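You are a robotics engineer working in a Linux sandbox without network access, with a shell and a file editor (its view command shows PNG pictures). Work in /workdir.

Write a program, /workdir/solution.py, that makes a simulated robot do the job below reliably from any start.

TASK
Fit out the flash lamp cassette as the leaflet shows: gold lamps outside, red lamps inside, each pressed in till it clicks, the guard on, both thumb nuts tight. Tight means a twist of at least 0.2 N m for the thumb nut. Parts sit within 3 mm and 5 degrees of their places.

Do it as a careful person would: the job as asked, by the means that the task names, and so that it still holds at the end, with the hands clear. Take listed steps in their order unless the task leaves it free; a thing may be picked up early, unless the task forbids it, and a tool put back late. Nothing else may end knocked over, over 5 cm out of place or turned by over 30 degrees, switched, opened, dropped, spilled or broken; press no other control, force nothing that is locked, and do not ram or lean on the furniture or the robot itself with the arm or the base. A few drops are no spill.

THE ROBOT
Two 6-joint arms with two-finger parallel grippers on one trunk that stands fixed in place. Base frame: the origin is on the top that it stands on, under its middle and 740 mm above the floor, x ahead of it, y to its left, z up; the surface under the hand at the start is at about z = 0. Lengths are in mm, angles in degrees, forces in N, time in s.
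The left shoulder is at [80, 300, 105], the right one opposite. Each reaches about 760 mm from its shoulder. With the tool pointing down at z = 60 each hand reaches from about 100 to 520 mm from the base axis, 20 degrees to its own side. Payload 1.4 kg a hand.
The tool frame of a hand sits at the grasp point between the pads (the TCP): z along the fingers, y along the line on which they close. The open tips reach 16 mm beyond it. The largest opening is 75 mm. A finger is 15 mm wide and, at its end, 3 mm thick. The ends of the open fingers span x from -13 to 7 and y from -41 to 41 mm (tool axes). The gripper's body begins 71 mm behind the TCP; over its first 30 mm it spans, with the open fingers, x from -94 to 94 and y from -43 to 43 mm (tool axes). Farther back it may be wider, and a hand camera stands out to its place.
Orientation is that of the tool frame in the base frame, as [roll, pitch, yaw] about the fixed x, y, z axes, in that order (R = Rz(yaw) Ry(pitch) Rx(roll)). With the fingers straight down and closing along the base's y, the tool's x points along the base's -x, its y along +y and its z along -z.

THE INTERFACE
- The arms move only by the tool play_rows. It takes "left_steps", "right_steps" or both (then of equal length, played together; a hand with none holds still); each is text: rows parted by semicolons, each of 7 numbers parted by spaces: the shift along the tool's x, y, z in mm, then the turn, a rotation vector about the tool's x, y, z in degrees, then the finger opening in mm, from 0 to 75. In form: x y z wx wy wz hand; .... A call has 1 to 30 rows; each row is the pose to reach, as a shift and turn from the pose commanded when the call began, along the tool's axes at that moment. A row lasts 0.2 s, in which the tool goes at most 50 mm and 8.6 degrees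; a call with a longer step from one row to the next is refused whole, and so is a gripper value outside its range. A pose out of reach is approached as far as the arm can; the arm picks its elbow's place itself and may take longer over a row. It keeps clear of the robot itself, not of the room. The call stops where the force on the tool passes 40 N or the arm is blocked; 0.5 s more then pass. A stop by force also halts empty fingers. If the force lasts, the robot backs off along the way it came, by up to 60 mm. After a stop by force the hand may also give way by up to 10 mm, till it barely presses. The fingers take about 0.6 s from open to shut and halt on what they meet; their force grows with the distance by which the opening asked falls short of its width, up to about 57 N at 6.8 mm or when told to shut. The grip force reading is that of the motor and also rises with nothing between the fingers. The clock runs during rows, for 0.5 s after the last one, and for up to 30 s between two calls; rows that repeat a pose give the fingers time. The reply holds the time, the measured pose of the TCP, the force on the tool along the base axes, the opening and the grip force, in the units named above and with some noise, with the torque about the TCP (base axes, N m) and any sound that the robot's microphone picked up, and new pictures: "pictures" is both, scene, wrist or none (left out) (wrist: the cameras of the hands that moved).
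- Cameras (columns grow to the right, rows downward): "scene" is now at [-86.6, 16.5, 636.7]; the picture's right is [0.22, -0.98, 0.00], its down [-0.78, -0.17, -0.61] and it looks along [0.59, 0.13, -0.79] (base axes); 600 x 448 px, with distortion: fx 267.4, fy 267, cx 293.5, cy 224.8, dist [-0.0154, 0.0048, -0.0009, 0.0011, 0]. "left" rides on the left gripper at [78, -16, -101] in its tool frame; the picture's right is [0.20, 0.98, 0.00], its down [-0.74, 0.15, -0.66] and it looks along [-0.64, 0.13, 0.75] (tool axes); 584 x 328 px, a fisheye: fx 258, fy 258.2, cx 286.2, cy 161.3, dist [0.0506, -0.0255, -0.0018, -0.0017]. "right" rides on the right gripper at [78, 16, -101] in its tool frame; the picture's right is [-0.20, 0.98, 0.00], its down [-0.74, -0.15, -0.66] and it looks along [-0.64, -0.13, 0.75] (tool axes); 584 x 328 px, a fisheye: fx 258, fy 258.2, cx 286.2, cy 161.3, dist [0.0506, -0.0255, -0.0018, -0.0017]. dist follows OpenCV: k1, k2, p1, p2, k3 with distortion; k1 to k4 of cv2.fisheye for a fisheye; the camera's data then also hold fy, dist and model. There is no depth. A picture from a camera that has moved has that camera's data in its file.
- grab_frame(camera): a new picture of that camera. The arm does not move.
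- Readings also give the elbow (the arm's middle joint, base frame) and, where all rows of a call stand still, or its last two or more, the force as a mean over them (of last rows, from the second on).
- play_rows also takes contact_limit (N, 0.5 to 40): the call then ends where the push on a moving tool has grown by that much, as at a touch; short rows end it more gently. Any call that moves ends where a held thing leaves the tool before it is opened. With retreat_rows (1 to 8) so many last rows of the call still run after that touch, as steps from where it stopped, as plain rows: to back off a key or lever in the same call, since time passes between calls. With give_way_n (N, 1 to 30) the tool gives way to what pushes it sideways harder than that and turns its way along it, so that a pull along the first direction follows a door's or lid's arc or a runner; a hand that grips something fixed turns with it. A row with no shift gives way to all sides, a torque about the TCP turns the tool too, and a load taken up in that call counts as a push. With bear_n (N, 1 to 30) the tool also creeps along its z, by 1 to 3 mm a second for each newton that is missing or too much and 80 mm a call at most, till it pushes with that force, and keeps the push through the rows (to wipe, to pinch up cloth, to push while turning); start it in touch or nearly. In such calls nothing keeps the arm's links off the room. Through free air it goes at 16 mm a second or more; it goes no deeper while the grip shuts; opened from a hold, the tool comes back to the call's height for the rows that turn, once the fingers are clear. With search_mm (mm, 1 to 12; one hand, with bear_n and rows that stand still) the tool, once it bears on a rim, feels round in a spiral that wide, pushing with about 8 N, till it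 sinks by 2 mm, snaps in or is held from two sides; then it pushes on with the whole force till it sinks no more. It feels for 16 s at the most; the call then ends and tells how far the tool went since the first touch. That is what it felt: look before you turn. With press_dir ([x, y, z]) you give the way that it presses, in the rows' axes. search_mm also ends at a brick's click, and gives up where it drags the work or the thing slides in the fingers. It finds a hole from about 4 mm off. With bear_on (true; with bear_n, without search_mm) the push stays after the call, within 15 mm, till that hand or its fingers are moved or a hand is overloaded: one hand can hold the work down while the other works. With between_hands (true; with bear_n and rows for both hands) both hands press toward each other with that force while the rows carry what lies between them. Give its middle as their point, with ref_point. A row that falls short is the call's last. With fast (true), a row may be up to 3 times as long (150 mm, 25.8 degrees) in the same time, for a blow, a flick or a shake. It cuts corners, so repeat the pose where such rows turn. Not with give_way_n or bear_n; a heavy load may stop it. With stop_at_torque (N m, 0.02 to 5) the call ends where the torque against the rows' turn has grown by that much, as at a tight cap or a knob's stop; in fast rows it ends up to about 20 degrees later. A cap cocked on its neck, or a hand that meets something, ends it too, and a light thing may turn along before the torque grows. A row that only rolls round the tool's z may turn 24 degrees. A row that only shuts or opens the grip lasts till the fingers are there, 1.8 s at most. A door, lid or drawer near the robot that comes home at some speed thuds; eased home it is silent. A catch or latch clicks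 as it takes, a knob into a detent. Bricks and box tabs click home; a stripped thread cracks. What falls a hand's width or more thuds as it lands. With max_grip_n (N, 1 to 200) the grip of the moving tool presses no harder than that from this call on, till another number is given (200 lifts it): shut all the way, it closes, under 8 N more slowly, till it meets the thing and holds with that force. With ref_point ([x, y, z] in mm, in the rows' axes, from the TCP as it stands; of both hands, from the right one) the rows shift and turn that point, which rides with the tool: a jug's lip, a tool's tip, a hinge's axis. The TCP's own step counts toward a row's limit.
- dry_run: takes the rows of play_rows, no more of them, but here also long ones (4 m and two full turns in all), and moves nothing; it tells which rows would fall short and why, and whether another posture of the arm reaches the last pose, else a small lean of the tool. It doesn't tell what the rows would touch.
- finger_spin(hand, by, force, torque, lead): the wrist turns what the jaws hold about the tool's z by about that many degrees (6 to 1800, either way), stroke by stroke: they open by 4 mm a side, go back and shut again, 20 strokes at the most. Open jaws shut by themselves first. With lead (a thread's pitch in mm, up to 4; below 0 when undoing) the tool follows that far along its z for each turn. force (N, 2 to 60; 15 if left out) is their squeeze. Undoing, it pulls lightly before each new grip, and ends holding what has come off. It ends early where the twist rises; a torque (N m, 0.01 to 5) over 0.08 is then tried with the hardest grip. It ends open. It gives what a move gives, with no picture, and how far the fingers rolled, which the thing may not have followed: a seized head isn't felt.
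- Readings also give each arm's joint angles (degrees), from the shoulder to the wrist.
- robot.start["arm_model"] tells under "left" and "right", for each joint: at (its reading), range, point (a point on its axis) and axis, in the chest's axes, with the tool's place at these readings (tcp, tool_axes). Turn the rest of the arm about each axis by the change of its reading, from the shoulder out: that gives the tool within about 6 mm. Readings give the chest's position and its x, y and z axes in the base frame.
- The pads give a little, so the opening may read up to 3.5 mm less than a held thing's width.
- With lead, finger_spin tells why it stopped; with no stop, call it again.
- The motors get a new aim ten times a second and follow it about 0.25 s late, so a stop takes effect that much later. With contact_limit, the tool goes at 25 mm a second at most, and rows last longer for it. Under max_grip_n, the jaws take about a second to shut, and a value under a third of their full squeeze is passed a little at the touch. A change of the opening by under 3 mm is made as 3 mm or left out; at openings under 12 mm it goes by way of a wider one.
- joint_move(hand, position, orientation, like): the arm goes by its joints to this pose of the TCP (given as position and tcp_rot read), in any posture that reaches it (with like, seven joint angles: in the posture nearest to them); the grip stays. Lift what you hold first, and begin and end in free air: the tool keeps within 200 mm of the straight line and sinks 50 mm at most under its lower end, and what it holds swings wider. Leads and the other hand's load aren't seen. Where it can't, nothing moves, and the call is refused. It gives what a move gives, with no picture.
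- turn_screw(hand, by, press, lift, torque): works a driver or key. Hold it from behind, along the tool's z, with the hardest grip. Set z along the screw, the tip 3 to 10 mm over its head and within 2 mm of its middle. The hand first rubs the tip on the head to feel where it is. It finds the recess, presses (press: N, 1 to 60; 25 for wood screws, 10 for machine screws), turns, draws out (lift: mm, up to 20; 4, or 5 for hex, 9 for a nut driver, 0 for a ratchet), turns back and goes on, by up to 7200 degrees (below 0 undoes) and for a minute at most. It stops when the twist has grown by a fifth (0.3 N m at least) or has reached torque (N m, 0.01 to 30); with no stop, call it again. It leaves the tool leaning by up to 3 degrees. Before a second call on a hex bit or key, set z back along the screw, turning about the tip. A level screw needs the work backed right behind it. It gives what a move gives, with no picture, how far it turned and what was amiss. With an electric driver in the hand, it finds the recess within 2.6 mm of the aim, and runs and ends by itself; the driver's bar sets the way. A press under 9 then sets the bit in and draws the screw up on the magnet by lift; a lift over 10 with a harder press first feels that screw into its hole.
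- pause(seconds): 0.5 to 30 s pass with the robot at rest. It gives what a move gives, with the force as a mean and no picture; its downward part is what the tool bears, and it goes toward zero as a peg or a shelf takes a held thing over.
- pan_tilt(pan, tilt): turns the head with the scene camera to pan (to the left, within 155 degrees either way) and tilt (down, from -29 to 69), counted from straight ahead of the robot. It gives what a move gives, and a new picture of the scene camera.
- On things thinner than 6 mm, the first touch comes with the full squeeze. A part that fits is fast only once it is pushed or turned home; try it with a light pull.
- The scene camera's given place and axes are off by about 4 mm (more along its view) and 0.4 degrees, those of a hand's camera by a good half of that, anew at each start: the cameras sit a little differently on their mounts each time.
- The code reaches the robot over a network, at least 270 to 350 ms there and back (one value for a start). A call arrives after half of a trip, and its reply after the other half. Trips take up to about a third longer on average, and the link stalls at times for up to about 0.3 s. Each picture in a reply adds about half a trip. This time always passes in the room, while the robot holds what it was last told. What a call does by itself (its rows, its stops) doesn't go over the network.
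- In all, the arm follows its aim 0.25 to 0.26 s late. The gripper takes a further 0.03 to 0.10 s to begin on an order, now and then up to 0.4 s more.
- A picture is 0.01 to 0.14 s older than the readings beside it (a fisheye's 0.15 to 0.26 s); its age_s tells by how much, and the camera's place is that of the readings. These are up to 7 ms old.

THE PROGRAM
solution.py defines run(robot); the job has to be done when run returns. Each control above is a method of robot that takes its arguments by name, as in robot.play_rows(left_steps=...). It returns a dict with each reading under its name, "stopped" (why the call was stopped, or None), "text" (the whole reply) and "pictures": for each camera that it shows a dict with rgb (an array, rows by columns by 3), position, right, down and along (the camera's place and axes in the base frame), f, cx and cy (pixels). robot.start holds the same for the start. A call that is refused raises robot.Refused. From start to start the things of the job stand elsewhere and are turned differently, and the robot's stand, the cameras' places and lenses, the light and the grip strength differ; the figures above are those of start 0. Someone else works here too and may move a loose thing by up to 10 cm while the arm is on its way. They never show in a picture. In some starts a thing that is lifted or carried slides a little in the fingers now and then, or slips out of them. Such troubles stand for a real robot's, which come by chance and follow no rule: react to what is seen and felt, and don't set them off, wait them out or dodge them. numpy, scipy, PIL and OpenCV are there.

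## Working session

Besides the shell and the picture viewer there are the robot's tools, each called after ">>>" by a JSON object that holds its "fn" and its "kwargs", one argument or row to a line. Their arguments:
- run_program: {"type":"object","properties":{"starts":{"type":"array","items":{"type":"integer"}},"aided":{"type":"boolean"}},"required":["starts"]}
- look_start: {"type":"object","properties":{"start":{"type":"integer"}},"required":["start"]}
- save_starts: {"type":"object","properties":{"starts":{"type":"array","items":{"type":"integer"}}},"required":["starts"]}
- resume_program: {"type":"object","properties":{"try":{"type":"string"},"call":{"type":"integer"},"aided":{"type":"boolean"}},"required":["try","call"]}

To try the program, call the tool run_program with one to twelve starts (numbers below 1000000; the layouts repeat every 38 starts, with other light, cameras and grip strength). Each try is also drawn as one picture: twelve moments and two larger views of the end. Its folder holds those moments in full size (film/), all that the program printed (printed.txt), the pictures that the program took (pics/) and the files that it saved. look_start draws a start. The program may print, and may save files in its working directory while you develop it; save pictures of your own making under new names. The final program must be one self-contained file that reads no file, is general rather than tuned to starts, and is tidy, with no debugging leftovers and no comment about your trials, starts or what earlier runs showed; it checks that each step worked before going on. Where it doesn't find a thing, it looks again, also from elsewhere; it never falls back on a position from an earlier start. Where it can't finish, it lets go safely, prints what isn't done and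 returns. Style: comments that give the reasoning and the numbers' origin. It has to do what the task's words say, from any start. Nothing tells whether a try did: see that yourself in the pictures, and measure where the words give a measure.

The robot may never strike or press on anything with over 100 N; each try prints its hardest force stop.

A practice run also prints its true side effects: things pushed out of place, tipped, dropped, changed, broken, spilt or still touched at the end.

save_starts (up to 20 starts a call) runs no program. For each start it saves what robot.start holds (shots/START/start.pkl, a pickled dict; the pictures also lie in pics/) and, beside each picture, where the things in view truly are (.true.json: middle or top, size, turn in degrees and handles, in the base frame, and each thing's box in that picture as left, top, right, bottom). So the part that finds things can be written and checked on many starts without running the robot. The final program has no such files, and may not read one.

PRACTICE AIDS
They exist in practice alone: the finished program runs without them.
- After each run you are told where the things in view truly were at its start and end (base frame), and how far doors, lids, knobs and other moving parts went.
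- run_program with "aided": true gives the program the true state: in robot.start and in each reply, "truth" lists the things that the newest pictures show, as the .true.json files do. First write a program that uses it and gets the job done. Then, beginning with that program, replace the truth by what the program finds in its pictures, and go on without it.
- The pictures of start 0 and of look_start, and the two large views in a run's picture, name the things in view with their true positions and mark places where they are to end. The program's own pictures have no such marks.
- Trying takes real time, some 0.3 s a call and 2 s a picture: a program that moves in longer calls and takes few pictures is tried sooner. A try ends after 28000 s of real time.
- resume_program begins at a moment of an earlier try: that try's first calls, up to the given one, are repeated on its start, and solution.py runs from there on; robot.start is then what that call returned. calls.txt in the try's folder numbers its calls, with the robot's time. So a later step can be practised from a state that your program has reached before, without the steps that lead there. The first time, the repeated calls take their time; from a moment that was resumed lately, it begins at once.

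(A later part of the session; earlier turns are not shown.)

```bash
cd /workdir && cat src/h_parts.py src/i_bench.py src/j_plan.py
```

```text
# ---------------------------------------------------------------- the parts and their grips

def grip_poses(spots, yaw, pitch, roll, width, level):
    """Tool poses, in a part's frame, with the spots in the middle of the pads and the shut
    fingers' tips on the table, `level` below. The table thus fixes how deep the grip is."""
    tools = hand_pose(np.zeros(3), yaw, pitch, roll)
    # A finger's middle line starts 0.75 mm off the tool's axis at the tip and slants at 0.44.
    middle_line = carry(tools, np.array([[0.75, 0, TIP], [0.75 - 0.44, 0, TIP - 1]]))
    tip, upward = middle_line[:, 0], middle_line[:, 1] - middle_line[:, 0]
    corners = carry(tools, grid((-4.5, 6), (-width / 2 - 3, width / 2 + 3), [TIP]))
    depth = (spots[:, 2] + level + corners[..., 2].min(1) - tip[:, 2]) / upward[:, 2]
    return pose(spots - tip - depth[:, None] * upward) @ tools


class Piece(Thing):
    """A thing of the job. Each sort states, in its own frame:

    level: the frame's height when it lies on the table
    extent: half its length and width, and its top
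    turns: the turns that leave it looking the same
    least_score: a search that scores less has found something else
    """
    level, turns = 0.0, pose(rotation=turn(np.outer([0, 180], Z)))

    def alike(self, frame):
        """Of the poses that look like this one, the nearest to its own."""
        frames = frame @ self.turns
        return frames[length(gap(self.at(), frames)[:, 3:]).argmin()]


class Cassette(Piece):
    extent, least_score = (135.0, 104.0, STUD_TOP), 0.35


class Part(Piece):
    """A piece to be fitted. Each sort also states:

    grips, grip_costs: the ways to hold it, and how much worse each is than the best
    width, opening: of the fingers on it, and round it
    play: how far it may sit off in the jaws, as a shift and a turn
    rim: how high over its place it first touches the cassette
    pins: the points that have to meet the cassette
    """

    def __init__(self, estimate, kind, cassette, place):
        super().__init__(estimate, kind)
        self.cassette, self.place = cassette, pose(place)
        self.done = False

    def seat(self):
        return self.cassette.at() @ self.place

    def off_seat(self):
        """How far each of its pins is from where it belongs, in the seat's axes."""
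        return carry(inverse(self.seat()) @ self.at(), self.pins) - self.pins

    def corners(self):
        long, wide, top = self.extent
        return grid((-long, 0, long), (-wide, 0, wide), (-self.level, top))


class Lamp(Part):
    level, extent, least_score = CAP_HALF_HEIGHT, (LAMP_HALF, CAP_HALF_WIDTH, CAP_HALF_HEIGHT), 0.45
    width, opening, rim = 11.0, 30.0, 14.0
    pins = grid((-98, 98), [0], [0])
    play = np.array([2.0, 0.5, 0.8, 1.5, 0.7, 0.4])
    # Held off its middle toward the camera, both caps show. The round tube lets the hand lean.
    _back, _pitch, _roll = grid((30, 42, 54, 66), range(-10, 31, 5), range(-24, 25, 6)).T
    grips = grip_poses(np.outer(-_back, X), 0, _pitch, _roll, width, level)
    grip_costs = ((_back - 40) / 35) ** 2 + ((_pitch - 12) / 25) ** 2 + (_roll / 17) ** 2

    @property
    def name(self):
        return self.kind + " lamp"


class Guard(Part):
    name = "guard"
    extent, least_score = (135.0, 98.0, HANDLE_TOP), 0.4
    width, opening, rim = 13.7, 40.0, STUD_TOP - BAR_TOP
    pins = grid((-STUD_X, STUD_X), [0], [0])
    play = np.array([0.4, 2.0, 0.5, 0.7, 0.7, 0.4])
    # By the handle, between two wires; at its middle it hangs level.
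    _back, _pitch = grid((0, SLOT_PITCH), range(-10, 31, 4)).T
    grips = grip_poses(np.outer(-_back, Y) + 12 * Z, 90, _pitch, 0, width, 0)
    grip_costs = (_back / 35) ** 2 + ((_pitch - 8) / 25) ** 2


class Nut(Part):
    name = "thumb nut"
    extent, least_score = (NUT_RADIUS, NUT_RADIUS, NUT_TOP), 0.8
    width, opening, rim = 25.6, 44.0, 4.0
    turns = pose(rotation=turn(np.outer(np.arange(0, -360, -10), Z)))      # clockwise, as it tightens
    pins = np.zeros((1, 3))
    play = np.array([2.0, 0.4, 0.3, 0.1, 0.1, 0.0])
    _pitch = np.arange(-20.0, 41, 5)
    grips = grip_poses(np.outer(np.ones(len(_pitch)), 12.5 * Z), 0, _pitch, 0, width, 0)
    grip_costs = (_pitch / 22) ** 2


SORTS = {"red": Lamp, "gold": Lamp, "guard": Guard, "nut": Nut}

# The leaflet's steps in its order, with each part's place in the cassette's frame.
# A nut's place is where it rests on the stud's thread, before it is turned.
STEPS = ([("red", (0, SLOT_PITCH * slot, SEAT_Z)) for slot in (0, -1, 1)]
         + [("gold", (0, SLOT_PITCH * slot, SEAT_Z)) for slot in (-2, 2)]
         + [("guard", (0, 0, BAR_TOP))]
         + [("nut", (STUD_X * end, 0, STUD_TOP - Nut.rim)) for end in ENDS])


# ---------------------------------------------------------------- the bench

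Sighting = namedtuple("Sighting", "kind score frame")


def outside(points, frame, extent):
    """How far points are outside an upright box: half its length and width, and its top."""
    local = (points - frame[:3, 3]) @ frame[:3, :3]
    return np.maximum(np.maximum(np.abs(local[..., 0]) - extent[0], np.abs(local[..., 1]) - extent[1]),
                      local[..., 2] - extent[2])


class Bench:
    """What stands and lies on the table, as far as the pictures have told."""

    LOW, HIGH = np.array([0, -680]), np.array([720, 740])   # all that the arms can reach ahead
    CELL = 5

    def __init__(self, estimate, feet):
        self.cassette, self.feet = Cassette(estimate, "cassette"), feet
        self.leaflet, self.leaflet_score = None, 0.0
        self.loose = []
        self.bare = None

    def on_cassette(self, frame):
        return outside(frame[:3, 3], self.cassette.at(), self.cassette.extent) < 0

    def sight(self, view, camera, kind, count, low=LOW, high=HIGH):
        """The parts of one kind that a picture shows on the table."""
        sort = SORTS[kind]
        return [Sighting(kind, score, frame) for score, frame in search(view, camera, kind, sort.level, low, high, count)
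                if score > sort.least_score and not self.on_cassette(frame)]

    def chart(self, view, camera):
        """Note the leaflet's place, and where the table is bare."""
        score, frame = search(view, camera, "leaflet", 0, (480, -450), (720, 450), step=4)[0]
        if score > self.leaflet_score:
            self.leaflet, self.leaflet_score = frame, score
        xs, ys = (np.arange(low, high, self.CELL) for low, high in zip(self.LOW, self.HIGH))
        self.bare = cv2.blur(view.plan_view(camera, xs, ys, 0, "table"), (3, 3)) > -0.1

    def clearance(self, points):
        """How far points are from the table and all that stands on it."""
        distances = [points[..., 2], outside(points, self.cassette.at(), self.cassette.extent)]
        distances += [length((points - foot)[..., :2]) - 58 for foot in self.feet]      # the arms' columns
        # The leaflet is 420 mm wide and 265 high, and leans back by 28 degrees or more.
        across, front, up = np.moveaxis((points - self.leaflet[:3, 3]) @ self.leaflet[:3, :3], -1, 0)
        distances.append(np.maximum.reduce([np.abs(across) - 220, 0.88 * front + 0.47 * up - 5, up - 265]))
        return np.minimum.reduce(distances)

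    def loose_clearance(self, points, but):
        """How far points are from the loose parts, leaving out the one in hand."""
        distance, own = np.full(points.shape[:-1], np.inf), but.at()
        for kind, _, frame in self.loose:
            if kind != but.kind or apart(frame, own) > 25:
                distance = np.minimum(distance, outside(points, frame, SORTS[kind].extent))
        return distance

    def free_spots(self, part):
        """Poses at which a part can lie with room for the fingers all round it."""
        cells = self.LOW + self.CELL * np.moveaxis(np.indices(self.bare.shape), 0, -1)
        points = np.dstack([cells, np.full(self.bare.shape, 10)])
        bare = self.bare | (outside(points, part.at(), part.extent) < 22)     # 22 takes in its shadow
        bare &= (self.loose_clearance(points, part) > 0) & (self.clearance(points) > 9)
        room = cv2.distanceTransform(bare.astype(np.uint8), cv2.DIST_L2, 3) * self.CELL
        yaws = [0] if part.kind == "nut" else range(0, 180, 15)
        x, y, yaw = grid(range(140, 500, 20), range(-400, 520, 20), yaws).T
        spots = pose(np.column_stack([x, y, np.full_like(x, part.level)]), turn(np.outer(yaw, Z)))
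        outline = grid(*[np.linspace(-half, half, int(half / 10) + 2) for half in part.extent[:2]], [0])
        rows, columns = np.moveaxis((carry(spots, outline)[..., :2] - self.LOW) / self.CELL, -1, 0)
        return spots[map_coordinates(room, [rows, columns], order=0).min(1) >= 20]


# ---------------------------------------------------------------- planning

# A move of one part: the tool is at source @ grip when it takes it and at target @ grip when it
# lets go. The target is the part's seat if `home`, else a stop on the table. `sweep` is the
# angle of one stroke on a nut.
Plan = namedtuple("Plan", "cost arm grip source target home sweep")


def finger_tips(opening):
    return grid((-5, 6), (-opening / 2 - 3, opening / 2 + 3), [TIP])


class Planner:
    """Chooses arms, grips and ways. Costs are about 0 for the best and 1 for the barely possible."""

    HOVER = 25          # height of the last look before a grip
    RELAY_COST = 1.5    # for laying a part down on the way and taking it anew

    def __init__(self, bench, arms):
        self.bench, self.arms = bench, arms
        self.barred = []    # (arm, tool pose) that the controller has refused

    def strain(self, arm, tools, points, part=None):
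        """How awkward tool poses are for an arm: infinite where it cannot take them."""
        room = arm.room(tools)
        wrist = carry(tools, -arm.linkage.hand[None])[..., 0, :]
        # Nearer than 125 mm to the base's axis, the wrist meets the upper arm.
        room = np.minimum(room, (length((wrist - arm.linkage.foot)[..., :2]) - 115) / 5)
        for other, tool in self.barred:
            if other is arm:
                room[length(carry(tools, arm.body) - carry(tool, arm.body)).max(-1) < 22] = 0
        strain, able = np.full(room.shape, np.inf), room > 2
        corners = carry(tools[able], points)
        clear = self.bench.clearance(corners).min(-1)
        cost = np.where(clear > 3, ramp(room[able], 12, 2) ** 2 + ramp(clear, 25, 3) ** 2, np.inf)
        if part is not None:
            # Sightings may be false or some mm off, so loose parts never rule a pose out.
            corners = np.concatenate([corners, carry(tools[able], finger_tips(part.opening))], 1)
            cost += 2 * ramp(self.bench.loose_clearance(corners, part).min(-1), 12, -5)
        strain[able] = cost
        return strain

    def near(self, arm, tool):
        """The pose nearest to this one that the arm takes with ease: drawn in or out, leaned and turned."""
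        place = tool[:3, 3]
        out = unit((place - arm.linkage.foot) * (1, 1, 0))
        draws, leans, yaws = grid(range(-120, 400, 10), range(-20, 50, 4), (-25, -10, 0, 10, 25)).T
        tools = (pose(np.outer(-draws, out)) @ about(place, np.outer(leans, np.cross(out, Z)))
                 @ about(place, np.outer(yaws, Z)) @ tool)
        cost = np.sqrt(draws ** 2 + 9 * leans ** 2 + 9 * yaws ** 2) + 25 * self.strain(arm, tools, self.carried(arm))
        if np.isinf(cost.min()):
            raise Trouble(f"the {arm.side} arm has no room near a pose that it needs")
        return tools[cost.argmin()]

    @staticmethod
    def carried(arm):
        load = carry(arm.load.local(), arm.load.corners()) if arm.load else np.zeros((0, 3))
        return np.concatenate([arm.body, finger_tips(arm.width), load])

    def route(self, arm, goal):
        """Postures that lead to a goal posture: straight, or drawn in to pass what is in the way."""
        first, last = (np.r_[angles[0], arm.cruise[1:5], angles[5]] for angles in (arm.angles, goal))
        routes, clearances = [[goal], [last, goal], [first, goal], [first, last, goal]], []
        for postures in routes:
            corners = carry(arm.at(angles=arm.joint_path(postures)), self.carried(arm))
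            # Loose parts are 20 mm high at the most.
            clear = np.minimum(self.bench.clearance(corners), corners[..., 2] - 20).min(-1)
            if clear.min() > min(18, clear[0], clear[-1]) - 3:
                return postures
            clearances.append(clear.min())
        return routes[np.argmax(clearances)]

    def holds(self, arm, part, frames, rise):
        """The strain of holding a part at these poses and `rise` above them, by pose, turn and grip."""
        tools = frames[:, None, None] @ part.turns[:, None] @ part.grips
        return np.maximum(self.strain(arm, tools, arm.body, part), self.strain(arm, raised(tools, rise), arm.body))

    def seatings(self, arm, part):
        """The cost of seating a part and the sweep of its strokes, by turn and grip."""
        strain = self.holds(arm, part, part.seat()[None], part.rim + 20)[0]
        if part.kind != "nut":
            return strain, np.zeros(strain.shape)
        # A nut takes six turns, so long strokes are worth a lot. Its `turns` are 10 degrees apart.
        steps = np.arange(5, 20)
        total = np.cumsum([np.roll(strain, -step, 0) for step in range(20)], 0)[steps]
        costs = (total + 19) / steps[:, None, None] - 1
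        return costs.min(0), 10.0 * steps[costs.argmin(0)]

    def plan(self, part, relay=True, rather=None):
        """The best next move for a part that lies on the table. `rather` is an arm that is there already."""
        takes = {arm: self.holds(arm, part, part.at()[None], self.HOVER)[0] + 0.5 * (arm is not rather)
                 for arm in self.arms}
        seatings = {arm: self.seatings(arm, part) for arm in self.arms}
        plans = []
        for arm, (seating, sweeps) in seatings.items():
            costs = takes[arm].min(0) + seating.min(0) + part.grip_costs
            grip = costs.argmin()
            source, target = takes[arm][:, grip].argmin(), seating[:, grip].argmin()
            plans.append(Plan(costs[grip], arm, part.grips[grip], part.at() @ part.turns[source],
                              part.seat() @ part.turns[target], True, sweeps[target, grip]))
        if relay and min(plan.cost for plan in plans) > self.RELAY_COST + 1:
            plans += self.relays(part, takes, seatings)
        return min(plans, key=lambda plan: plan.cost)

    def allowed_plan(self, part, arm):
        """The best plan with an arm that is over the part. Close to its base, only the controller
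        knows which poses it takes, so it is asked."""
        for _ in range(12):
            plan = self.plan(part, rather=arm)
            tool = plan.source @ plan.grip
            if (plan.arm is not arm or np.isinf(plan.cost) or apart(tool, pose(arm.linkage.foot)) > 240
                    or arm.allows(tool) and arm.allows(raised(tool, self.HOVER))):
                return plan
            self.barred.append((arm, tool))
        return plan._replace(cost=np.inf)

    def relays(self, part, takes, seatings):
        """For each arm, the best move to a stop on the table from which one of them can seat the part."""
        spots = self.bench.free_spots(part)
        spots = spots[::len(spots) // 120 + 1]      # that many are choice enough
        if not len(spots):
            return []
        stops = {arm: self.holds(arm, part, spots, self.HOVER) for arm in self.arms}
        onward = np.min([(stops[arm].min(1) + seatings[arm][0].min(0) + part.grip_costs).min(1)
                         for arm in self.arms], 0)
        plans = []
        for arm in self.arms:
            # Laying a part down takes no exact grip, so the grip counts half.
            costs = takes[arm].min(0) + stops[arm].min(1) + part.grip_costs / 2 + onward[:, None] + self.RELAY_COST
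            spot, grip = np.unravel_index(costs.argmin(), costs.shape)
            source, target = takes[arm][:, grip].argmin(), stops[arm][spot, :, grip].argmin()
            plans.append(Plan(costs[spot, grip], arm, part.grips[grip], part.at() @ part.turns[source],
                              spots[spot] @ part.turns[target], False, 0))
        return plans
```

```bash
cd /workdir && cat src/e_filter.py dev/devtools.py dev/b.sh dev/sub.py dev/fake2.py dev/t34.py
```

```text
# ---------------------------------------------------------------- the filter

class Filter:
    """Mean and covariance of all that is estimated, in blocks of numbers."""

    def __init__(self):
        self.x, self.cov = np.zeros(0), np.zeros((0, 0))

    def add(self, spread, mean=0.0):
        block = slice(len(self.x), len(self.x) + len(spread))
        self.x = np.append(self.x, np.broadcast_to(mean, len(spread)))
        self.cov = np.pad(self.cov, (0, len(spread)))
        self.loosen(block, spread)
        return block

    def loosen(self, block, spread, keep=1.0):
        """Keep a share of what is known of a block, and add new doubt."""
        self.x[block] *= keep
        self.cov[block] *= keep
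        self.cov[:, block] *= keep
        self.cov[block, block] += np.diag(np.square(spread))

    def guesses(self, count):
        """The mean, and some other likely states."""
        values, vectors = np.linalg.eigh(self.cov)
        draws = np.random.default_rng(0).normal(size=(count, len(self.x)))
        return [self.x, *(self.x + draws * np.sqrt(np.abs(values)) @ vectors.T)]

    @staticmethod
    def linearise(function, x):
        """A pose that depends on the state, and how a change of the state nudges it."""
        poses = function(x + 0.01 * np.eye(len(x) + 1, len(x), -1))
        return poses[0], gap(poses[0], poses[1:]).T / 0.01

    def solve(self, x, rows, misses):
        """One Gauss-Newton step from x: the state that best fits the prior and
        misses + rows @ change = 0 (unit noise), and its covariance."""
        information = rows.T @ rows
        cov = self.cov @ np.linalg.inv(np.eye(len(x)) + information @ self.cov)
        return self.x + cov @ (information @ (x - self.x) - rows.T @ misses), (cov + cov.T) / 2


class Thing:
    """A part and its estimated pose, on the table or riding on a holder (an arm or another part)."""

    def __init__(self, estimate, kind, shape=None):
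        self.estimate, self.kind, self.shape = estimate, kind, shape or SHAPES[kind]
        self.block = estimate.add(np.zeros(6))
        self.frame = self.holder = None

    def put(self, frame, spread, holder=None):
        """Set its pose, in the holder's frame if it has one, and the doubt about that pose."""
        self.frame, self.holder = frame, holder
        self.estimate.loosen(self.block, spread, keep=0)

    def doubt(self, spread):
        self.estimate.loosen(self.block, spread)

    def local(self, x=None):
        return self.frame @ nudge((self.estimate.x if x is None else x)[..., self.block])

    def at(self, x=None):
        return self.holder.at(x) @ self.local(x) if self.holder else self.local(x)


def visible_outline(view, thing, others, x):
    """The points of a thing's outline that the picture should show as colour edges:
    the points, their pixels, the outward directions there and the colour classes."""
    camera = view.camera(x)
    frame = inverse(camera) @ thing.at(x)
    eye = inverse(frame)[:3, 3]
    pixel = 1 / view.focal[0]
    points, outward, piece = thing.shape.outline(eye, 3 * pixel)
    outward = outward * (length(points - eye) * pixel)[:, None]     # now about a pixel long
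    colours = thing.shape.colours[piece]
    probes = np.concatenate([points - 1.5 * outward, points + 2.5 * outward])
    depth, colour = thing.shape.hit(eye, probes)
    for other in others:
        into = inverse(other.at(x)) @ thing.at(x)
        other_depth, other_colour = other.shape.hit(carry(into, eye[None])[0], carry(into, probes))
        colour, depth = np.where(other_depth < depth, other_colour, colour), np.minimum(other_depth, depth)
    (inner, outer), outer_depth = np.split(colour, 2), depth[len(points):]
    seen = (inner == colours) & (outer_depth > 0.98) & ((outer != colours) | np.isinf(outer_depth))
    spots = view.pixels(carry(frame, points))
    across = unit(view.pixels(carry(frame, points + outward)) - spots)
    # Seen at a slant, the outward direction is no longer square to the edge; make it so.
    along = unit(view.pixels(carry(frame, points + np.cross(unit(points - eye), outward))) - spots)
    across = unit(across - along * (across * along).sum(1, keepdims=True))
    if thing.kind != "finger":
        seen &= np.minimum(*(view.sample(view.usable, spots + 3 * side * across) for side in ENDS)) > 0.9
    return points[seen], spots[seen], across[seen], colours[seen]


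def edge_rows(view, thing, points, across, x):
    """Where outline points fall in the picture at state x, and how a change of the state
    moves them across their edges."""
    frame, by_state = Filter.linearise(lambda s: inverse(view.camera(s)) @ thing.at(s), x)
    spots = view.pixels(carry(frame @ nudge(0.01 * np.eye(7, 6, -1)), points))
    return spots[0], ((spots[1:] - spots[0]) * across).sum(2).T / 0.01 @ by_state


def match(estimate, view, things, scenery, hints=()):
    """Fit the things' outlines to a picture's edges and update the filter with those that fit.
    `scenery` may hide them. `hints` are (thing, pose in the camera's axes) as a search found
    them; the fit then starts from there. Gives the things that fitted."""
    x = estimate.x.copy()
    for _ in range(3 if hints else 0):
        rows, misses = [], []
        for thing, found in hints:
            frame, by_state = estimate.linearise(lambda s: inverse(view.camera(s)) @ thing.at(s), x)
            doubt = np.array([2, 2, 8, 3, 3, 2])    # a search tells x, y and yaw better than the rest
            rows.append(by_state / doubt[:, None])
            misses.append(gap(found, frame) / doubt)
        x = estimate.solve(x, np.concatenate(rows), np.concatenate(misses))[0]
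    shares, cov = {}, estimate.cov
    for most in (10, 6, 3, 2):
        pairs = []
        for thing in things:
            others = [other for other in {*things, *scenery} if other is not thing and other.kind != "finger"]
            points, spots, across, colours = visible_outline(view, thing, others, x)
            rows = edge_rows(view, thing, points, across, x)[1]
            doubt = np.sqrt(np.maximum((rows @ estimate.cov * rows).sum(1), 0))
            distance, found = view.edges(spots, across, colours, np.minimum(2 + 2.5 * doubt, most))
            shares[thing] = (found & (np.abs(distance) < 1.2)).sum() / max(len(found), 12)
            pairs.append((thing, points[found], across[found], (spots + across * distance[:, None])[found]))
            thing.seen = (spots, across, colours, distance, found, points, shares[thing])  # DEV
        for _ in range(2):
            tables = []
            for thing, points, across, targets in pairs:
                spots, rows = edge_rows(view, thing, points, across, x)
                misses = ((spots - targets) * across).sum(1)
                # Neighbouring points err alike: a thing's points count as 30 good to 0.5 pixels.
                # Far ones count less, as they may belong to some other edge.
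                weight = 1 / (0.5 * np.sqrt(max(len(points) / 30, 1) * (1 + (3 * misses / most) ** 2)))
                table = np.column_stack([rows, misses]) * weight[:, None]
                # Blur and gloss swell or shrink a whole outline by some 0.3 pixels: discount that.
                common = (1 - 1 / np.sqrt(1 + 0.3 ** 2 * weight @ weight)) / (weight @ weight + 1e-9)
                tables.append(table - common * np.outer(weight, weight @ table))
            table = np.concatenate(tables)
            x, cov = estimate.solve(x, table[:, :-1], table[:, -1])
    good = [thing for thing in things if shares[thing] >= 0.5]
    if len(good) == len(things):
        estimate.x, estimate.cov = x, cov
    elif good:
        return match(estimate, view, good, {*things, *scenery}, [hint for hint in hints if hint[0] in good])
    return good


import pickle, time, os
np.set_printoptions(precision=1, suppress=True, linewidth=220)
_LOG = open('log.txt', 'w', buffering=1); _N = [0]; _PK = open('pics.pkl', 'wb')
NAMES = {'red': 'quartz lamp', 'gold': 'quartz lamp', 'guard': 'lamp guard', 'nut': 'thumb nut', 'cassette': 'lamp cassette'}
def log(*a): print(*a, file=_LOG)
def trace(arm, n, options):
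    s = arm.side; T = arm.at(); reply = arm.reply
    opts = {k: v for k, v in options.items() if not k.endswith('_steps') and k != 'press_dir'}
    log('  [%6.1f] %s %2d' % (reply['time'], s[0], n), T[:3, 3], 'F', np.array(reply.get(s + '_mean force', reply[s + '_force'])), 'w %.1f g %.0f tw %.2f' % (arm.width, reply[s + '_grasp_force'], arm.twist()), opts or '', reply['stopped'] or '', reply.get('heard') or '')
def logplan(part, plan):
    g = np.where((part.grips == plan.grip).all((1, 2)))[0][0]
    log('PLAN', part.kind, plan.arm.side, 'home' if plan.home else 'RELAY', 'cost %.1f' % plan.cost, {k: float(getattr(part, k)[g]) for k in ('_pitch', '_roll', '_back') if hasattr(part, k)}, plan.source[:2, 3], '->', plan.target[:2, 3], plan.sweep)
def true_things(reply, name):
    T = reply.get('truth')
    T = T['things'] if isinstance(T, dict) and 'things' in T else T
    if isinstance(T, dict): T = [t for v in T.values() for t in (v['things'] if isinstance(v, dict) else v)]
    return [t for t in (T or []) if t['name'] == name]
def keep(job, arm, view, things, tag=''):
    im = cv2.resize((255 * (view.rgb[:, :, ::-1] / 255) ** .75).astype(np.uint8), None, fx=2, fy=2, interpolation=cv2.INTER_CUBIC)
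    for t in things:
        if not hasattr(t, 'seen'): continue
        spots, across, colours, distance, found, _, share = t.seen
        for s, d, f in zip(spots, distance, found):
            cv2.circle(im, tuple((((s + .5) * 2 - .5) * 16).round().astype(int)), 14, (0, 255, 0) if f and abs(d) < 1.2 else (0, 0, 255), -1, cv2.LINE_AA, 4)
    text = '%03d %s ' % (_N[0], tag) + ' '.join('%s %.2f/%d' % (t.kind[:4], t.seen[-1], len(t.seen[0])) for t in things if hasattr(t, 'seen'))
    cv2.putText(im, text, (5, im.shape[0] - 10), 0, .8, (0, 255, 255), 2)
    cv2.imwrite('k%03d.jpg' % _N[0], im, [cv2.IMWRITE_JPEG_QUALITY, 80]); _N[0] += 1
    errs = []
    for t in things:
        L = true_things(arm.reply, NAMES.get(t.kind))
        if L:
            mid = carry(t.at(), np.array([[0, 0, {'cassette': 27, 'guard': 10, 'nut': 9}.get(t.kind, 0)]]))[0]
            u = min(L, key=lambda u: length(np.array(u['centre']) - mid))
            errs.append('%s true %s/%d/%d err %s' % (t.kind[:4], np.array(u['centre']).astype(int), u['yaw'], u['tilt'], mid - u['centre']))
    log('  pic', text, '|', ' '.join(errs))
    for t in things:
        if hasattr(t, 'seen'): del t.seen
class Rec:
    """Records all replies; after resume_program it first replays those of the try named in REPLAY."""
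    def __init__(s, robot):
        s.r, s.Refused, s.start, s.old = robot, robot.Refused, robot.start, []
        s.out = open('rec.pkl', 'wb')
        if robot.start['time'] > 0.5:
            f = open(REPLAY, 'rb'); s.start = pickle.load(f)[1]
            while True:
                try: rec = pickle.load(f)
                except EOFError: break
                if rec[1].get('time', 0) > robot.start['time'] + .05: break
                s.old.append(rec)
            log('replaying', len(s.old))
        pickle.dump(('start', s.start), s.out)
    def __getattr__(s, name):
        def call(**k):
            if s.old:
                n, reply = s.old.pop(0)[:2]
                if n != name: log('REPLAY MISMATCH', n, name)
                if not s.old: log('--- live from here')
            else: reply = getattr(s.r, name)(**k)
            pickle.dump((name, dict(reply), k), s.out); s.out.flush(); return reply
        return call
# dev build: bash dev/b.sh [RUN to replay]
cd /workdir; (cat src/[a-y]_*.py dev/devtools.py; echo "REPLAY='$(ls -d /workdir/runs/${1:-001}* | head -1)/rec.pkl'") > solution.py
def sub(path, old, new):
    path='/workdir/src/'+path if '/' not in path else path
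    import glob; path=glob.glob(path+'*')[0] if not path.endswith('.py') else path
    s=open(path).read(); assert s.count(old)==1,(path,old,s.count(old)); open(path,'w').write(s.replace(old,new))
# kinematic stand-in with stubbed vision: checks logic, reach and clearances on all layouts
import os; os.chdir('/workdir/v')
exec(open('/workdir/dev/lib.py').read()); exec(open('/workdir/dev/devtools.py').read())
R=Rotation
class Fake:
    class Refused(Exception): pass
    def __init__(s,n):
        s.start=shot(n); s.st=dict(s.start); s.st['stopped']=None; s.st['text']='every row is in reach'; s.n=0; s.turned=0; s.pics=0; s.worst=(99,); s.room=(99,)
    def play_rows(s,pictures='none',**k):
        s.st['stopped']=None; s.st['heard']='snap' if k.get('bear_n',0)>=15 else None; s.pics+=pictures!='none'
        for side in ('left','right'):
            if side+'_steps' in k:
                rows=np.array([[float(v) for v in r.split()] for r in k[side+'_steps'].split(';')]); assert len(rows)<=30 and np.isfinite(rows).all()
                P=nudge(np.r_[np.zeros((1,6)),rows[:,:6]]); d=gap(P[:-1],P[1:]); m=3 if k.get('fast') else 1
                assert length(d[:,:3]).max()<=50*m and length(d[:,3:]).max()<=8.6*m,(d,k)
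                T=pose(s.st[side+'_position'],R.from_euler('xyz',s.st[side+'_tcp_rot'],degrees=True).as_matrix())@P
                arm=s.job.arms[side=='right']; room=arm.linkage.room(arm.linkage.solve(T[1:])).min(); s.room=min(s.room,(round(room),s.st['time']))
                cl=s.job.bench.clearance(carry(T,arm.body)).min(); s.worst=min(s.worst,(round(cl),round(s.st['time'])))
                if 'stop_at_torque' in k:
                    s.turned+=length(d[:,3:]).sum()
                    if s.turned>2200: s.st['stopped']='torque'; T=T[:3]
                T=T[-1]; s.st[side+'_position']=list(T[:3,3]); s.st[side+'_tcp_rot']=list(R.from_matrix(T[:3,:3]).as_euler('xyz',degrees=True))
                s.st[side+'_gripper_width']=rows[-1,6] or s.part.width
                s.st[side+'_torque']=[0,0,.5 if s.turned>2200 else .05]
                s.st['time']+=len(rows)*.2+.9
        s.n+=1; return dict(s.st)
    def __getattr__(s,n): return lambda **k: dict(s.st)
EXTRA={10:[(110,430)],21:[(110,430)],28:[(110,430)]}
for n in map(int,sys.argv[1:]) if sys.argv[1:] else range(38):
    f=Fake(n); job=f.job=Job(f); B=job.bench; T=truth(n); t0=time.time(); W=[]
    p=f.start['pictures']['scene']; C=given(p); B.chart(View(p,lambda x:C,None),C); k=0
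    pts=np.dstack([B.LOW+B.CELL*np.moveaxis(np.indices(B.bare.shape),0,-1),np.full(B.bare.shape,10)]); B.bare[:]=(pts[...,0]>110)&(pts[...,0]<600)
    for t in T:
        if t['name']=='lamp cassette': B.cassette.put(flat_pose(*t['centre'][:2],0,t['yaw']),np.zeros(6))
        if t['name']=='leaflet': B.leaflet=flat_pose(*t['centre'][:2],0,t['yaw']+180)@pose([0,96,0])
        kind={'quartz lamp':'lamp','lamp guard':'guard','thumb nut':'nut'}.get(t['name'])
        if kind=='lamp': kind=['red','gold'][k%2]; k+=1
        if kind: W.append(Sighting(kind,1,flat_pose(*t['centre'][:2],SORTS[kind].level,t['yaw'])))
    for e in EXTRA.get(n,[]): W.append(Sighting('nut',1,flat_pose(*e,0,0)))
    def stock(p): B.loose=list(W)
    job.take_stock=stock; job.see=lambda arm,things:things; job.find=lambda *a,**k:True
    g,l=job.grip,job.lay_down
    def grip(part,plan):
        W.remove(min(W,key=lambda w:apart(w.frame,plan.source))) if 0 else W.pop(int(np.argmin([apart(w.frame,plan.source) for w in W]))); return g(part,plan)
    def lay(part,arm,tool): l(part,arm,tool); W.append(Sighting(part.kind,1,part.at()))
    job.grip,job.lay_down=grip,lay
    try:
        job.prepare()
        for part in job.parts: f.part=part; f.turned=0; job.fit(part)
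        job.make_way(); res='ok'
    except Trouble as e: res=str(e)
    print(n,res,'calls',f.n,'time %.0f'%f.st['time'],'pics',f.pics,'clear',f.worst,'room',f.room,'cpu %.0f'%(time.time()-t0),flush=True)
exec(open('/workdir/dev/lib.py').read())
def recs(run):
    f=open(glob.glob(f'/workdir/runs/{run}/rec.pkl')[0],'rb'); out=[]
    while True:
        try: out.append(pickle.load(f))
        except EOFError: return out
def rd(r,s): return pose(r[s+'_position'],Rotation.from_euler('xyz',r[s+'_tcp_rot'],degrees=True).as_matrix())
def jt(L,q,r,s):
    P,A=L.joint_lines(q); T=L.forward(q); F=np.array(r.get(s+'_mean force',r[s+'_force'])); M=np.array(r[s+'_torque'])
    return (A*(np.cross((T[:3,3]-P)/1000,F)+M)).sum(1)
if __name__=='__main__':
  for run in ('017_start2','017_start0'):
    R=recs(run); st=R[0][1]
    for s in ('right','left'):
        L=Linkage(st,s); print(run,s,L.axes.sum(1)); cmd=rd(st,s)
        for name,r,k in R[1:]:
            if name!='play_rows' or s+'_steps' not in k: continue
            row=np.array(k[s+'_steps'].split(';')[-1].split(),float); cmd=cmd@nudge(row[:6]); q=L.solve(rd(r,s))
            if r['time']>172 or (s=='left' and r['time']>30) or r['stopped']: break
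            print('%6.1f'%r['time'],'dq',L.solve(cmd)-q,'tau',-jt(L,q,r,s),k.get('bear_n',''))
```

```bash
cd /workdir && cat src/b_shapes.py src/c_vision.py
```

```text
# ---------------------------------------------------------------- the parts' shapes
# Sizes were measured from the hand cameras' pictures. In every part's own frame
# x runs along the lamps and z is up; z = 0 is its underside, for a lamp its axis.

SLOT_PITCH = 38.0
SEAT_Z = 24.0           # axis of a lamp that has clicked in
BAR_TOP = 40.0          # the blue end bars, on which the guard lies
STUD_X, STUD_TOP = 125.0, 54.0
LAMP_HALF, CAP_X, CAP_HALF_WIDTH, CAP_HALF_HEIGHT, TUBE_RADIUS = 108.0, 87.6, 8.0, 9.0, 5.5
STRIP_TOP, HANDLE_HALF, HANDLE_TOP = 4.0, 7.0, 20.0
NUT_RADIUS, NUT_TOP, COLLAR_TOP = 13.5, 18.0, 7.2
TIP = 16.0              # the fingers reach this far beyond the TCP
ENDS = (-1, 1)


def box(xs, ys, zs, round_off=0.0):
    """Corners of a box, or points on one with rounded edges."""
    if not round_off:
        return grid(xs, ys, zs)
    core = grid(*[(min(span) + round_off, max(span) - round_off) for span in (xs, ys, zs)])
    ball = grid(*[(-1, 0, 1)] * 3)
    return (core[:, None] + round_off * unit(ball)).reshape(-1, 3)


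def drum(radius, zs, x=0.0, sides=20):
    angles = np.linspace(0, 2 * np.pi, sides, endpoint=False)
    return np.array([(x + radius * np.cos(a), radius * np.sin(a), z) for a in angles for z in zs])


class Shape:
    """Convex pieces as (colour class, points). The outlines of the sharp ones are sought in
    the pictures; the rough ones only hide other pieces or lie behind them."""

    def __init__(self, sharp, rough=()):
        self.colours = np.array([colour for colour, _ in (*sharp, *rough)])
        self.pieces = [points for _, points in (*sharp, *rough)]
        planes, edges = [], []
        for number, points in enumerate(self.pieces):
            hull = ConvexHull(points)
            planes.append(np.unique(hull.equations.round(5), axis=0))
            for face, neighbours in enumerate(hull.neighbors if number < len(sharp) else ()):
                for other in neighbours[neighbours > face]:
                    normals = hull.equations[[face, other], :3]
                    if normals[0] @ normals[1] < 0.9999:
                        ends = np.intersect1d(hull.simplices[face], hull.simplices[other])
                        edges.append([*points[ends], *normals, [number] * 3])
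        self.first_plane = np.cumsum([0] + [len(p) for p in planes[:-1]])
        self.planes = np.concatenate(planes)
        self.edges = np.array(edges).reshape(-1, 5, 3)

    def outline(self, eye, spacing):
        """Points on the pieces' outlines as seen from the eye, `spacing` radians apart,
        with the outward direction and the piece's number at each."""
        start, end, one, two, piece = self.edges.transpose(1, 0, 2)
        on_rim = ((eye - start) * one).sum(1) * ((eye - start) * two).sum(1) < 0
        sight = (start + end) / 2 - eye
        seen_length = on_rim * length(np.cross(end - start, sight)) / length(sight) ** 2
        marks = np.cumsum(seen_length)
        steps = np.arange(spacing / 2, marks[-1], spacing)
        edge = np.searchsorted(marks, steps)
        along = (start - end)[edge]
        points = end[edge] + along * ((marks[edge] - steps) / seen_length[edge])[:, None]
        outward = unit(np.cross(along, points - eye))
        outward *= np.sign((outward * (one + two)[edge]).sum(1))[:, None]
        return points, outward, piece[edge, 0].astype(int)

    def hit(self, eye, points):
        """What the rays from the eye through the points meet first: how far on
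        (1 is at the point, inf is nothing) and its colour class."""
        slope = (points - eye).astype(np.float32) @ self.planes[:, :3].T.astype(np.float32)
        slope[np.abs(slope) < 1e-6] = 1e-6
        cross = -(self.planes @ np.append(eye, 1)).astype(np.float32) / slope
        enter = np.maximum.reduceat(np.where(slope < 0, cross, 0), self.first_plane, axis=1)
        leave = np.minimum.reduceat(np.where(slope > 0, cross, np.inf), self.first_plane, axis=1)
        depth = np.where(leave > enter, enter, np.inf)
        return depth.min(1), self.colours[depth.argmin(1)]


def cassette_shape():
    section = [(8.7, 15.3), (10.9, 15.3), (8.7, 22.6), (9.8, 26.5), (11.5, 28.8)]    # a flared brass leaf
    sharp, rough = [], [box((-135, 135), (-103, 103), (0, 9))]
    for end in ENDS:
        bar = box((115.2 * end, 135 * end), (-104, 104), (0, BAR_TOP), 2.2)
        bar[bar[:, 2] < 9.5, 2] = 9.5       # below this lies the grey base
        sharp.append(("blue", bar))
        rough.append(drum(3, (BAR_TOP, STUD_TOP), STUD_X * end, 8))
        rough.append(box((-115, 115), (102 * end, 104 * end), (0, 30)))
        for y in SLOT_PITCH * np.arange(-2, 3):
            rough.append(box((86 * end, 114 * end), (y - 12, y + 12), (0, 15)))
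            rough.append(box((109 * end, 114 * end), (y - 11, y + 11), (0, 26)))
            for side in ENDS:
                leaf = [(x * end, y + out * side, z) for x in (90.2, 106.2) for out, z in section]
                sharp.append(("gold", np.array(leaf)))
    return Shape(sharp, [("pale", points) for points in rough])


def lamp_shape(colour):
    tube = drum(TUBE_RADIUS, (-CAP_X, CAP_X), sides=16)[:, ::-1]
    caps = [box((CAP_X * end, LAMP_HALF * end), (-CAP_HALF_WIDTH, CAP_HALF_WIDTH),
                (-CAP_HALF_HEIGHT, CAP_HALF_HEIGHT), 1.2) for end in ENDS]
    return Shape([(colour, tube)] + [("pale", cap) for cap in caps])


def guard_shape():
    sharp = [("dark", box((-HANDLE_HALF, HANDLE_HALF), (-98, 98), (STRIP_TOP, HANDLE_TOP), 2.3))]
    rough = [("pale", box((-115, 115), (y - 1, y + 1), (1, 3))) for y in SLOT_PITCH * np.arange(-2.5, 3)]
    for end in ENDS:
        # Only a strip's top looks pale: its polished sides mirror the table.
        sharp.append(("pale", box((115 * end, 135.2 * end), (-98, 98), (STRIP_TOP - 0.1, STRIP_TOP))))
        rough.append(("table", box((115.2 * end, 134.8 * end), (-97.8, 97.8), (0, STRIP_TOP - 0.2))))
        sharp.append(("hole", drum(3.9, (STRIP_TOP, STRIP_TOP + 0.1), STUD_X * end, 12)))
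        rough.append(("pale", box((60 * end - 1, 60 * end + 1), (-96, 96), (3, 5))))
    return Shape(sharp, rough)


def nut_shape():
    head = np.concatenate([drum(NUT_RADIUS, (COLLAR_TOP, NUT_TOP - 1.4), sides=24),
                           drum(NUT_RADIUS - 1.4, [NUT_TOP], sides=24)])
    return Shape([("dark", head)], [("gold", drum(6, (0, COLLAR_TOP), sides=10))])


def finger_shape(side):
    """One finger, in the tool's axes, with its inner face at y = 0. Its tip is exact, to
    find the camera's place by; the rest, and the gripper's body, only mask the picture."""
    def slab(*levels):
        return np.concatenate([grid((back, front), (inner * side, outer * side), [z])
                               for z, back, front, inner, outer in levels])
    return Shape([("dark", slab((15.5, -4.5, 6, 0, 2.75), (-8.5, -25.75, 5.5, 0, 7.5)))],
                 [("dark", slab((-8.5, -26, 6, 0, 8), (-30, -46, 6, 0, 17))),
                  ("dark", slab((-30, -46, 6, 0, 17), (-50, -62, 7, 0, 29), (-75, -94, 7, 0, 30))),
                  ("dark", slab((-69, -94, 8, -60, 30), (-110, -94, 8, -60, 30)))])


SHAPES = {"cassette": cassette_shape(), "red": lamp_shape("red"), "gold": lamp_shape("gold"),
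          "guard": guard_shape(), "nut": nut_shape()}
FINGERS = {side: finger_shape(side) for side in ENDS}


# ---------------------------------------------------------------- pictures

TABLE_RGB = np.array([80.0, 100.0, 89.0])   # the green top in a camera without a cast


class View:
    """One picture: its lens, its colour classes and, as a function of the filter's
    state, the camera's pose. `masks` are (shape, pose in the camera's axes) of the hand."""

    def __init__(self, picture, camera, state, masks=(), table=TABLE_RGB):
        self.camera, self.masks = camera, masks
        self.rgb = picture["rgb"].astype(np.float32)
        self.focal = np.array([picture["f"], picture["fy"]])
        self.middle = np.array([picture["cx"], picture["cy"]])
        self.dist, self.fisheye = picture["dist"], picture["model"] == "fisheye"
        self.usable = self._usable_pixels()
        self.table = self._table_colour(camera(state), table)
        self.classes = self._classes(cv2.GaussianBlur(self.rgb, (0, 0), 0.6) * TABLE_RGB / self.table)

    def pixels(self, points):
        """Picture positions of points given in the camera's axes (OpenCV's two lens models)."""
        side, depth, k = points[..., :2], points[..., 2], self.dist
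        if self.fisheye:
            angle = np.arctan2(length(side), depth)
            a2 = np.minimum(angle, 1.4) ** 2
            spot = unit(side) * (angle * (1 + a2 * (k[0] + a2 * (k[1] + a2 * (k[2] + a2 * k[3])))))[..., None]
        else:
            spot = np.clip(side / np.maximum(depth, 1)[..., None], -2, 2)
            r2 = (spot ** 2).sum(-1, keepdims=True)
            skew = np.array([k[3], k[2]])
            spot = spot * (1 + r2 * (k[0] + r2 * (k[1] + r2 * k[4])) + 2 * (spot @ skew)[..., None]) + r2 * skew
        return spot * self.focal + self.middle

    @staticmethod
    def sample(image, pixels):
        return map_coordinates(image, [pixels[..., 1], pixels[..., 0]], order=1)

    def _usable_pixels(self):
        """All but the rim, the fisheye's black corners and what the hand covers."""
        rows, columns = np.indices(self.rgb.shape[:2])
        usable = np.zeros(rows.shape, np.float32)
        usable[3:-3, 3:-3] = 1
        if self.fisheye:
            usable[np.hypot(columns - self.middle[0], rows - self.middle[1]) > 280] = 0
        for shape, frame in self.masks:
            for points in shape.pieces:
                # Straight edges bend in a fisheye, so their middles are projected too.
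                middles = ((points[:, None] + points) / 2).reshape(-1, 3)
                outline = cv2.convexHull(self.pixels(carry(frame, middles)).round().astype(np.int32))
                cv2.fillConvexPoly(usable, outline, 0)
        return usable

    def _table_colour(self, camera, otherwise):
        """Cast and exposure differ, so the greenish pixels that fall on the table set the white."""
        spots = self.pixels(carry(inverse(camera), grid(range(100, 620, 12), range(-450, 560, 12), [0])))
        spots = spots[self.sample(self.usable, spots) > 0.5].astype(int)
        colours = cv2.blur(self.rgb, (5, 5))[spots[:, 1], spots[:, 0]] + 1
        red, green, blue = np.log(colours).T
        excess = green - (red + blue) / 2       # 0.16 on the table under any cast, near 0 on grey
        on_table = (excess > 0.11) & (excess < 0.3) & (np.abs(red - blue) < 0.6) & (colours[:, 1] > 50)
        return np.median(colours[on_table], axis=0) if on_table.sum() > 100 else otherwise

    @staticmethod
    def _classes(rgb):
        """How well each pixel fits each colour class, from 0 to 1. The limits lie between the
        parts' colours: log(G/R), log(G/B) is (0.2, 0.1) on the table, (-1.5, -0.1) on a red
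        lamp, (-0.3, 1.2) on brass or a gold lamp, (0.6, -0.6) on a bar and about 0 on grey."""
        red, green, blue = np.moveaxis(np.log(rgb + 8), -1, 0)
        level = rgb.mean(-1) / TABLE_RGB.mean()
        out = {"blue": ramp(blue - red, 0.35, 0.8) * ramp(blue - green, 0.05, 0.3),
               "gold": ramp(green - blue, 0.2, 0.6) * ramp(red - green, 0.9, 0.6) * ramp(red - blue, 0.1, 0.4),
               "red": ramp(red - green, 0.1, 0.6) * ramp(green - blue, 0.6, 0.3)}
        plain = 1 - np.maximum.reduce(list(out.values()))
        out["table"] = plain * ramp(green - red, 0.07, 0.15) * ramp(level, 0.4, 0.55) * ramp(level, 1.8, 1.5)
        # Darkness goes on beyond 1, so that a black part still stands out from its shadow.
        out["dark"] = plain * np.maximum(2 * np.log(0.85 / (level + 0.01)), 0) * (1 - out["table"])
        out["pale"] = plain * ramp(level, 0.6, 0.9) * (1 - out["table"])
        out["hole"] = 1 - out["pale"]
        return out

    def edges(self, spots, outward, colours, reach):
        """Seek where each spot's colour class ends, within its reach in pixels along its outward
        direction. Gives the distances and which of them were found."""
        most = np.ceil(reach.max(initial=1))
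        steps = np.arange(-most - 1.5, most + 1.6, 0.5)
        lines = spots[:, None] + outward[:, None] * steps[:, None]
        profile = np.zeros(lines.shape[:2])
        for colour in set(colours):
            profile[colours == colour] = self.sample(self.classes[colour], lines[colours == colour])
        away = np.abs(steps[3:-3]) / reach[:, None]
        drop = (profile[:, :-6] - profile[:, 6:]) * (away <= 1)
        best = (drop - 0.2 * away).argmax(1)
        distance = steps[3:-3][best]
        # To a fraction of a pixel, the edge is where the colour is half way between its sides.
        across = np.arange(-2, 2.1, 0.5)
        for _ in range(2):
            lines = spots[:, None] + outward[:, None] * (distance[:, None] + across)[..., None]
            rgb = np.stack([self.sample(self.rgb[..., c], lines) for c in range(3)], -1)
            rgb -= rgb[:, -1:]
            inner = np.clip((rgb * rgb[:, :1]).sum(2) / ((rgb[:, :1] ** 2).sum(2) + 1e-6), 0, 1)
            distance = distance + np.clip(0.25 * (inner[:, 1:] + inner[:, :-1]).sum(1) - 2, -1, 1)
        return distance, drop[np.arange(len(best)), best] > 0.4

    def plan_view(self, camera, xs, ys, z, colour):
        """A colour class laid on a level plane: 1 for it, -1 against it, 0 where unseen."""
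        points = np.stack(np.broadcast_arrays(xs[:, None], ys[None], float(z)), -1)
        spots = self.pixels(carry(inverse(camera), points)).astype(np.float32)
        evidence = ((2 * np.minimum(self.classes[colour], 1) - 1) * self.usable).astype(np.float32)
        return cv2.remap(evidence, spots[..., 0], spots[..., 1], cv2.INTER_LINEAR)


def mirrored(xs, ys):
    return np.unique(np.concatenate([grid(xs, ys) * signs for signs in grid(ENDS, ENDS)]), axis=0)


def circle(radius, count):
    return drum(radius, [0], sides=count)[:, :2]


def lamp_pattern(colour):
    return [(0.35, colour, 1, mirrored(range(6, 84, 12), [0])),
            (0.30, "pale", 5, mirrored((93, 98, 103), [0])),
            (0.20, "table", 0, mirrored(range(10, 80, 20), [14])),
            (0.15, "table", 0, mirrored([124], (0, 6)))]


# What a part looks like from above: (weight, colour class, height, spots). A weight below
# zero wants the class absent. The weights of a pattern add up to 1, a perfect score.
PATTERNS = {
    "red": lamp_pattern("red"),
    "gold": lamp_pattern("gold"),
    "cassette": [(0.30, "blue", 38, mirrored((119, 131), range(10, 80, 15))),
                 (0.20, "blue", 38, mirrored((119, 125, 131), (90, 99))),
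                 (-0.15, "blue", 38, mirrored((119, 125, 131), (112, 120))),
                 (-0.15, "blue", 42, mirrored((108, 142), range(10, 100, 20))),
                 (-0.20, "table", 20, mirrored(range(10, 80, 20), range(10, 100, 20)))],
    "guard": [(0.30, "dark", 15, mirrored([0], range(6, 95, 11))),
              (0.35, "pale", 1, mirrored((119, 131), range(10, 95, 14))),
              (0.20, "table", 1, mirrored((32, 85, 105), (0, 38, 76))),
              (0.15, "table", 1, np.concatenate([mirrored([143], range(10, 95, 28)), mirrored((0, 125), [112])]))],
    "nut": [(0.5, "dark", 14, np.concatenate([circle(5, 4), circle(10, 8)])),
            (0.5, "table", 14, circle(24, 16))],
    # The leaflet's frame is at the middle of its foot, with y toward the robot.
    "leaflet": [(0.35, "table", 0, grid(range(-200, 201, 25), [14])),
                (0.20, "table", 0, grid((-230, 230), (0, -20))),
                (-0.25, "table", 12, grid(range(-200, 201, 25), [-6])),
                (-0.20, "table", 40, grid((-195, 195), (-21, -30)))],
}


def search(view, camera, kind, level, low, high, count=1, step=3.0):
    """The best matches of a part's pattern between two corners, its frame at height `level`,
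    as (score, pose), best first."""
    pattern = PATTERNS[kind]
    radius = max(length(spots).max() for *_, spots in pattern)
    rim = int(radius / step) + 1
    xs, ys = (np.arange(low[i] - rim * step, high[i] + rim * step, step) for i in (0, 1))
    layers = [view.plan_view(camera, xs, ys, level + z, colour) * (weight / len(spots))
              for weight, colour, z, spots in pattern]
    rows, columns = len(xs) - 2 * rim, len(ys) - 2 * rim
    best, best_yaw = np.full((rows, columns), -1, np.float32), np.zeros((rows, columns))
    for yaw in [0] if kind == "nut" else np.arange(0, 180, 2.0):
        score = np.zeros_like(best)
        for layer, (*_, spots) in zip(layers, pattern):
            for i, j in (spots @ turn(Z * yaw)[:2, :2].T / step).round().astype(int) + rim:
                score += layer[i:i + rows, j:j + columns]
        best_yaw[score > best] = yaw
        best = np.maximum(best, score)
    found = []
    for _ in range(count):
        i, j = np.unravel_index(best.argmax(), best.shape)
        found.append((float(best[i, j]), flat_pose(xs[i + rim], ys[j + rim], level, best_yaw[i, j])))
        # Strike out the weaker matches of the same part: those centred on its outline.
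        spots = grid(xs[rim:rim + rows], ys[rim:rim + columns], [level])
        near = np.abs(carry(inverse(found[-1][1]), spots)[:, :2]) < (max(radius, 24), 20)
        best[near.all(1).reshape(best.shape)] = -1
    return found
```

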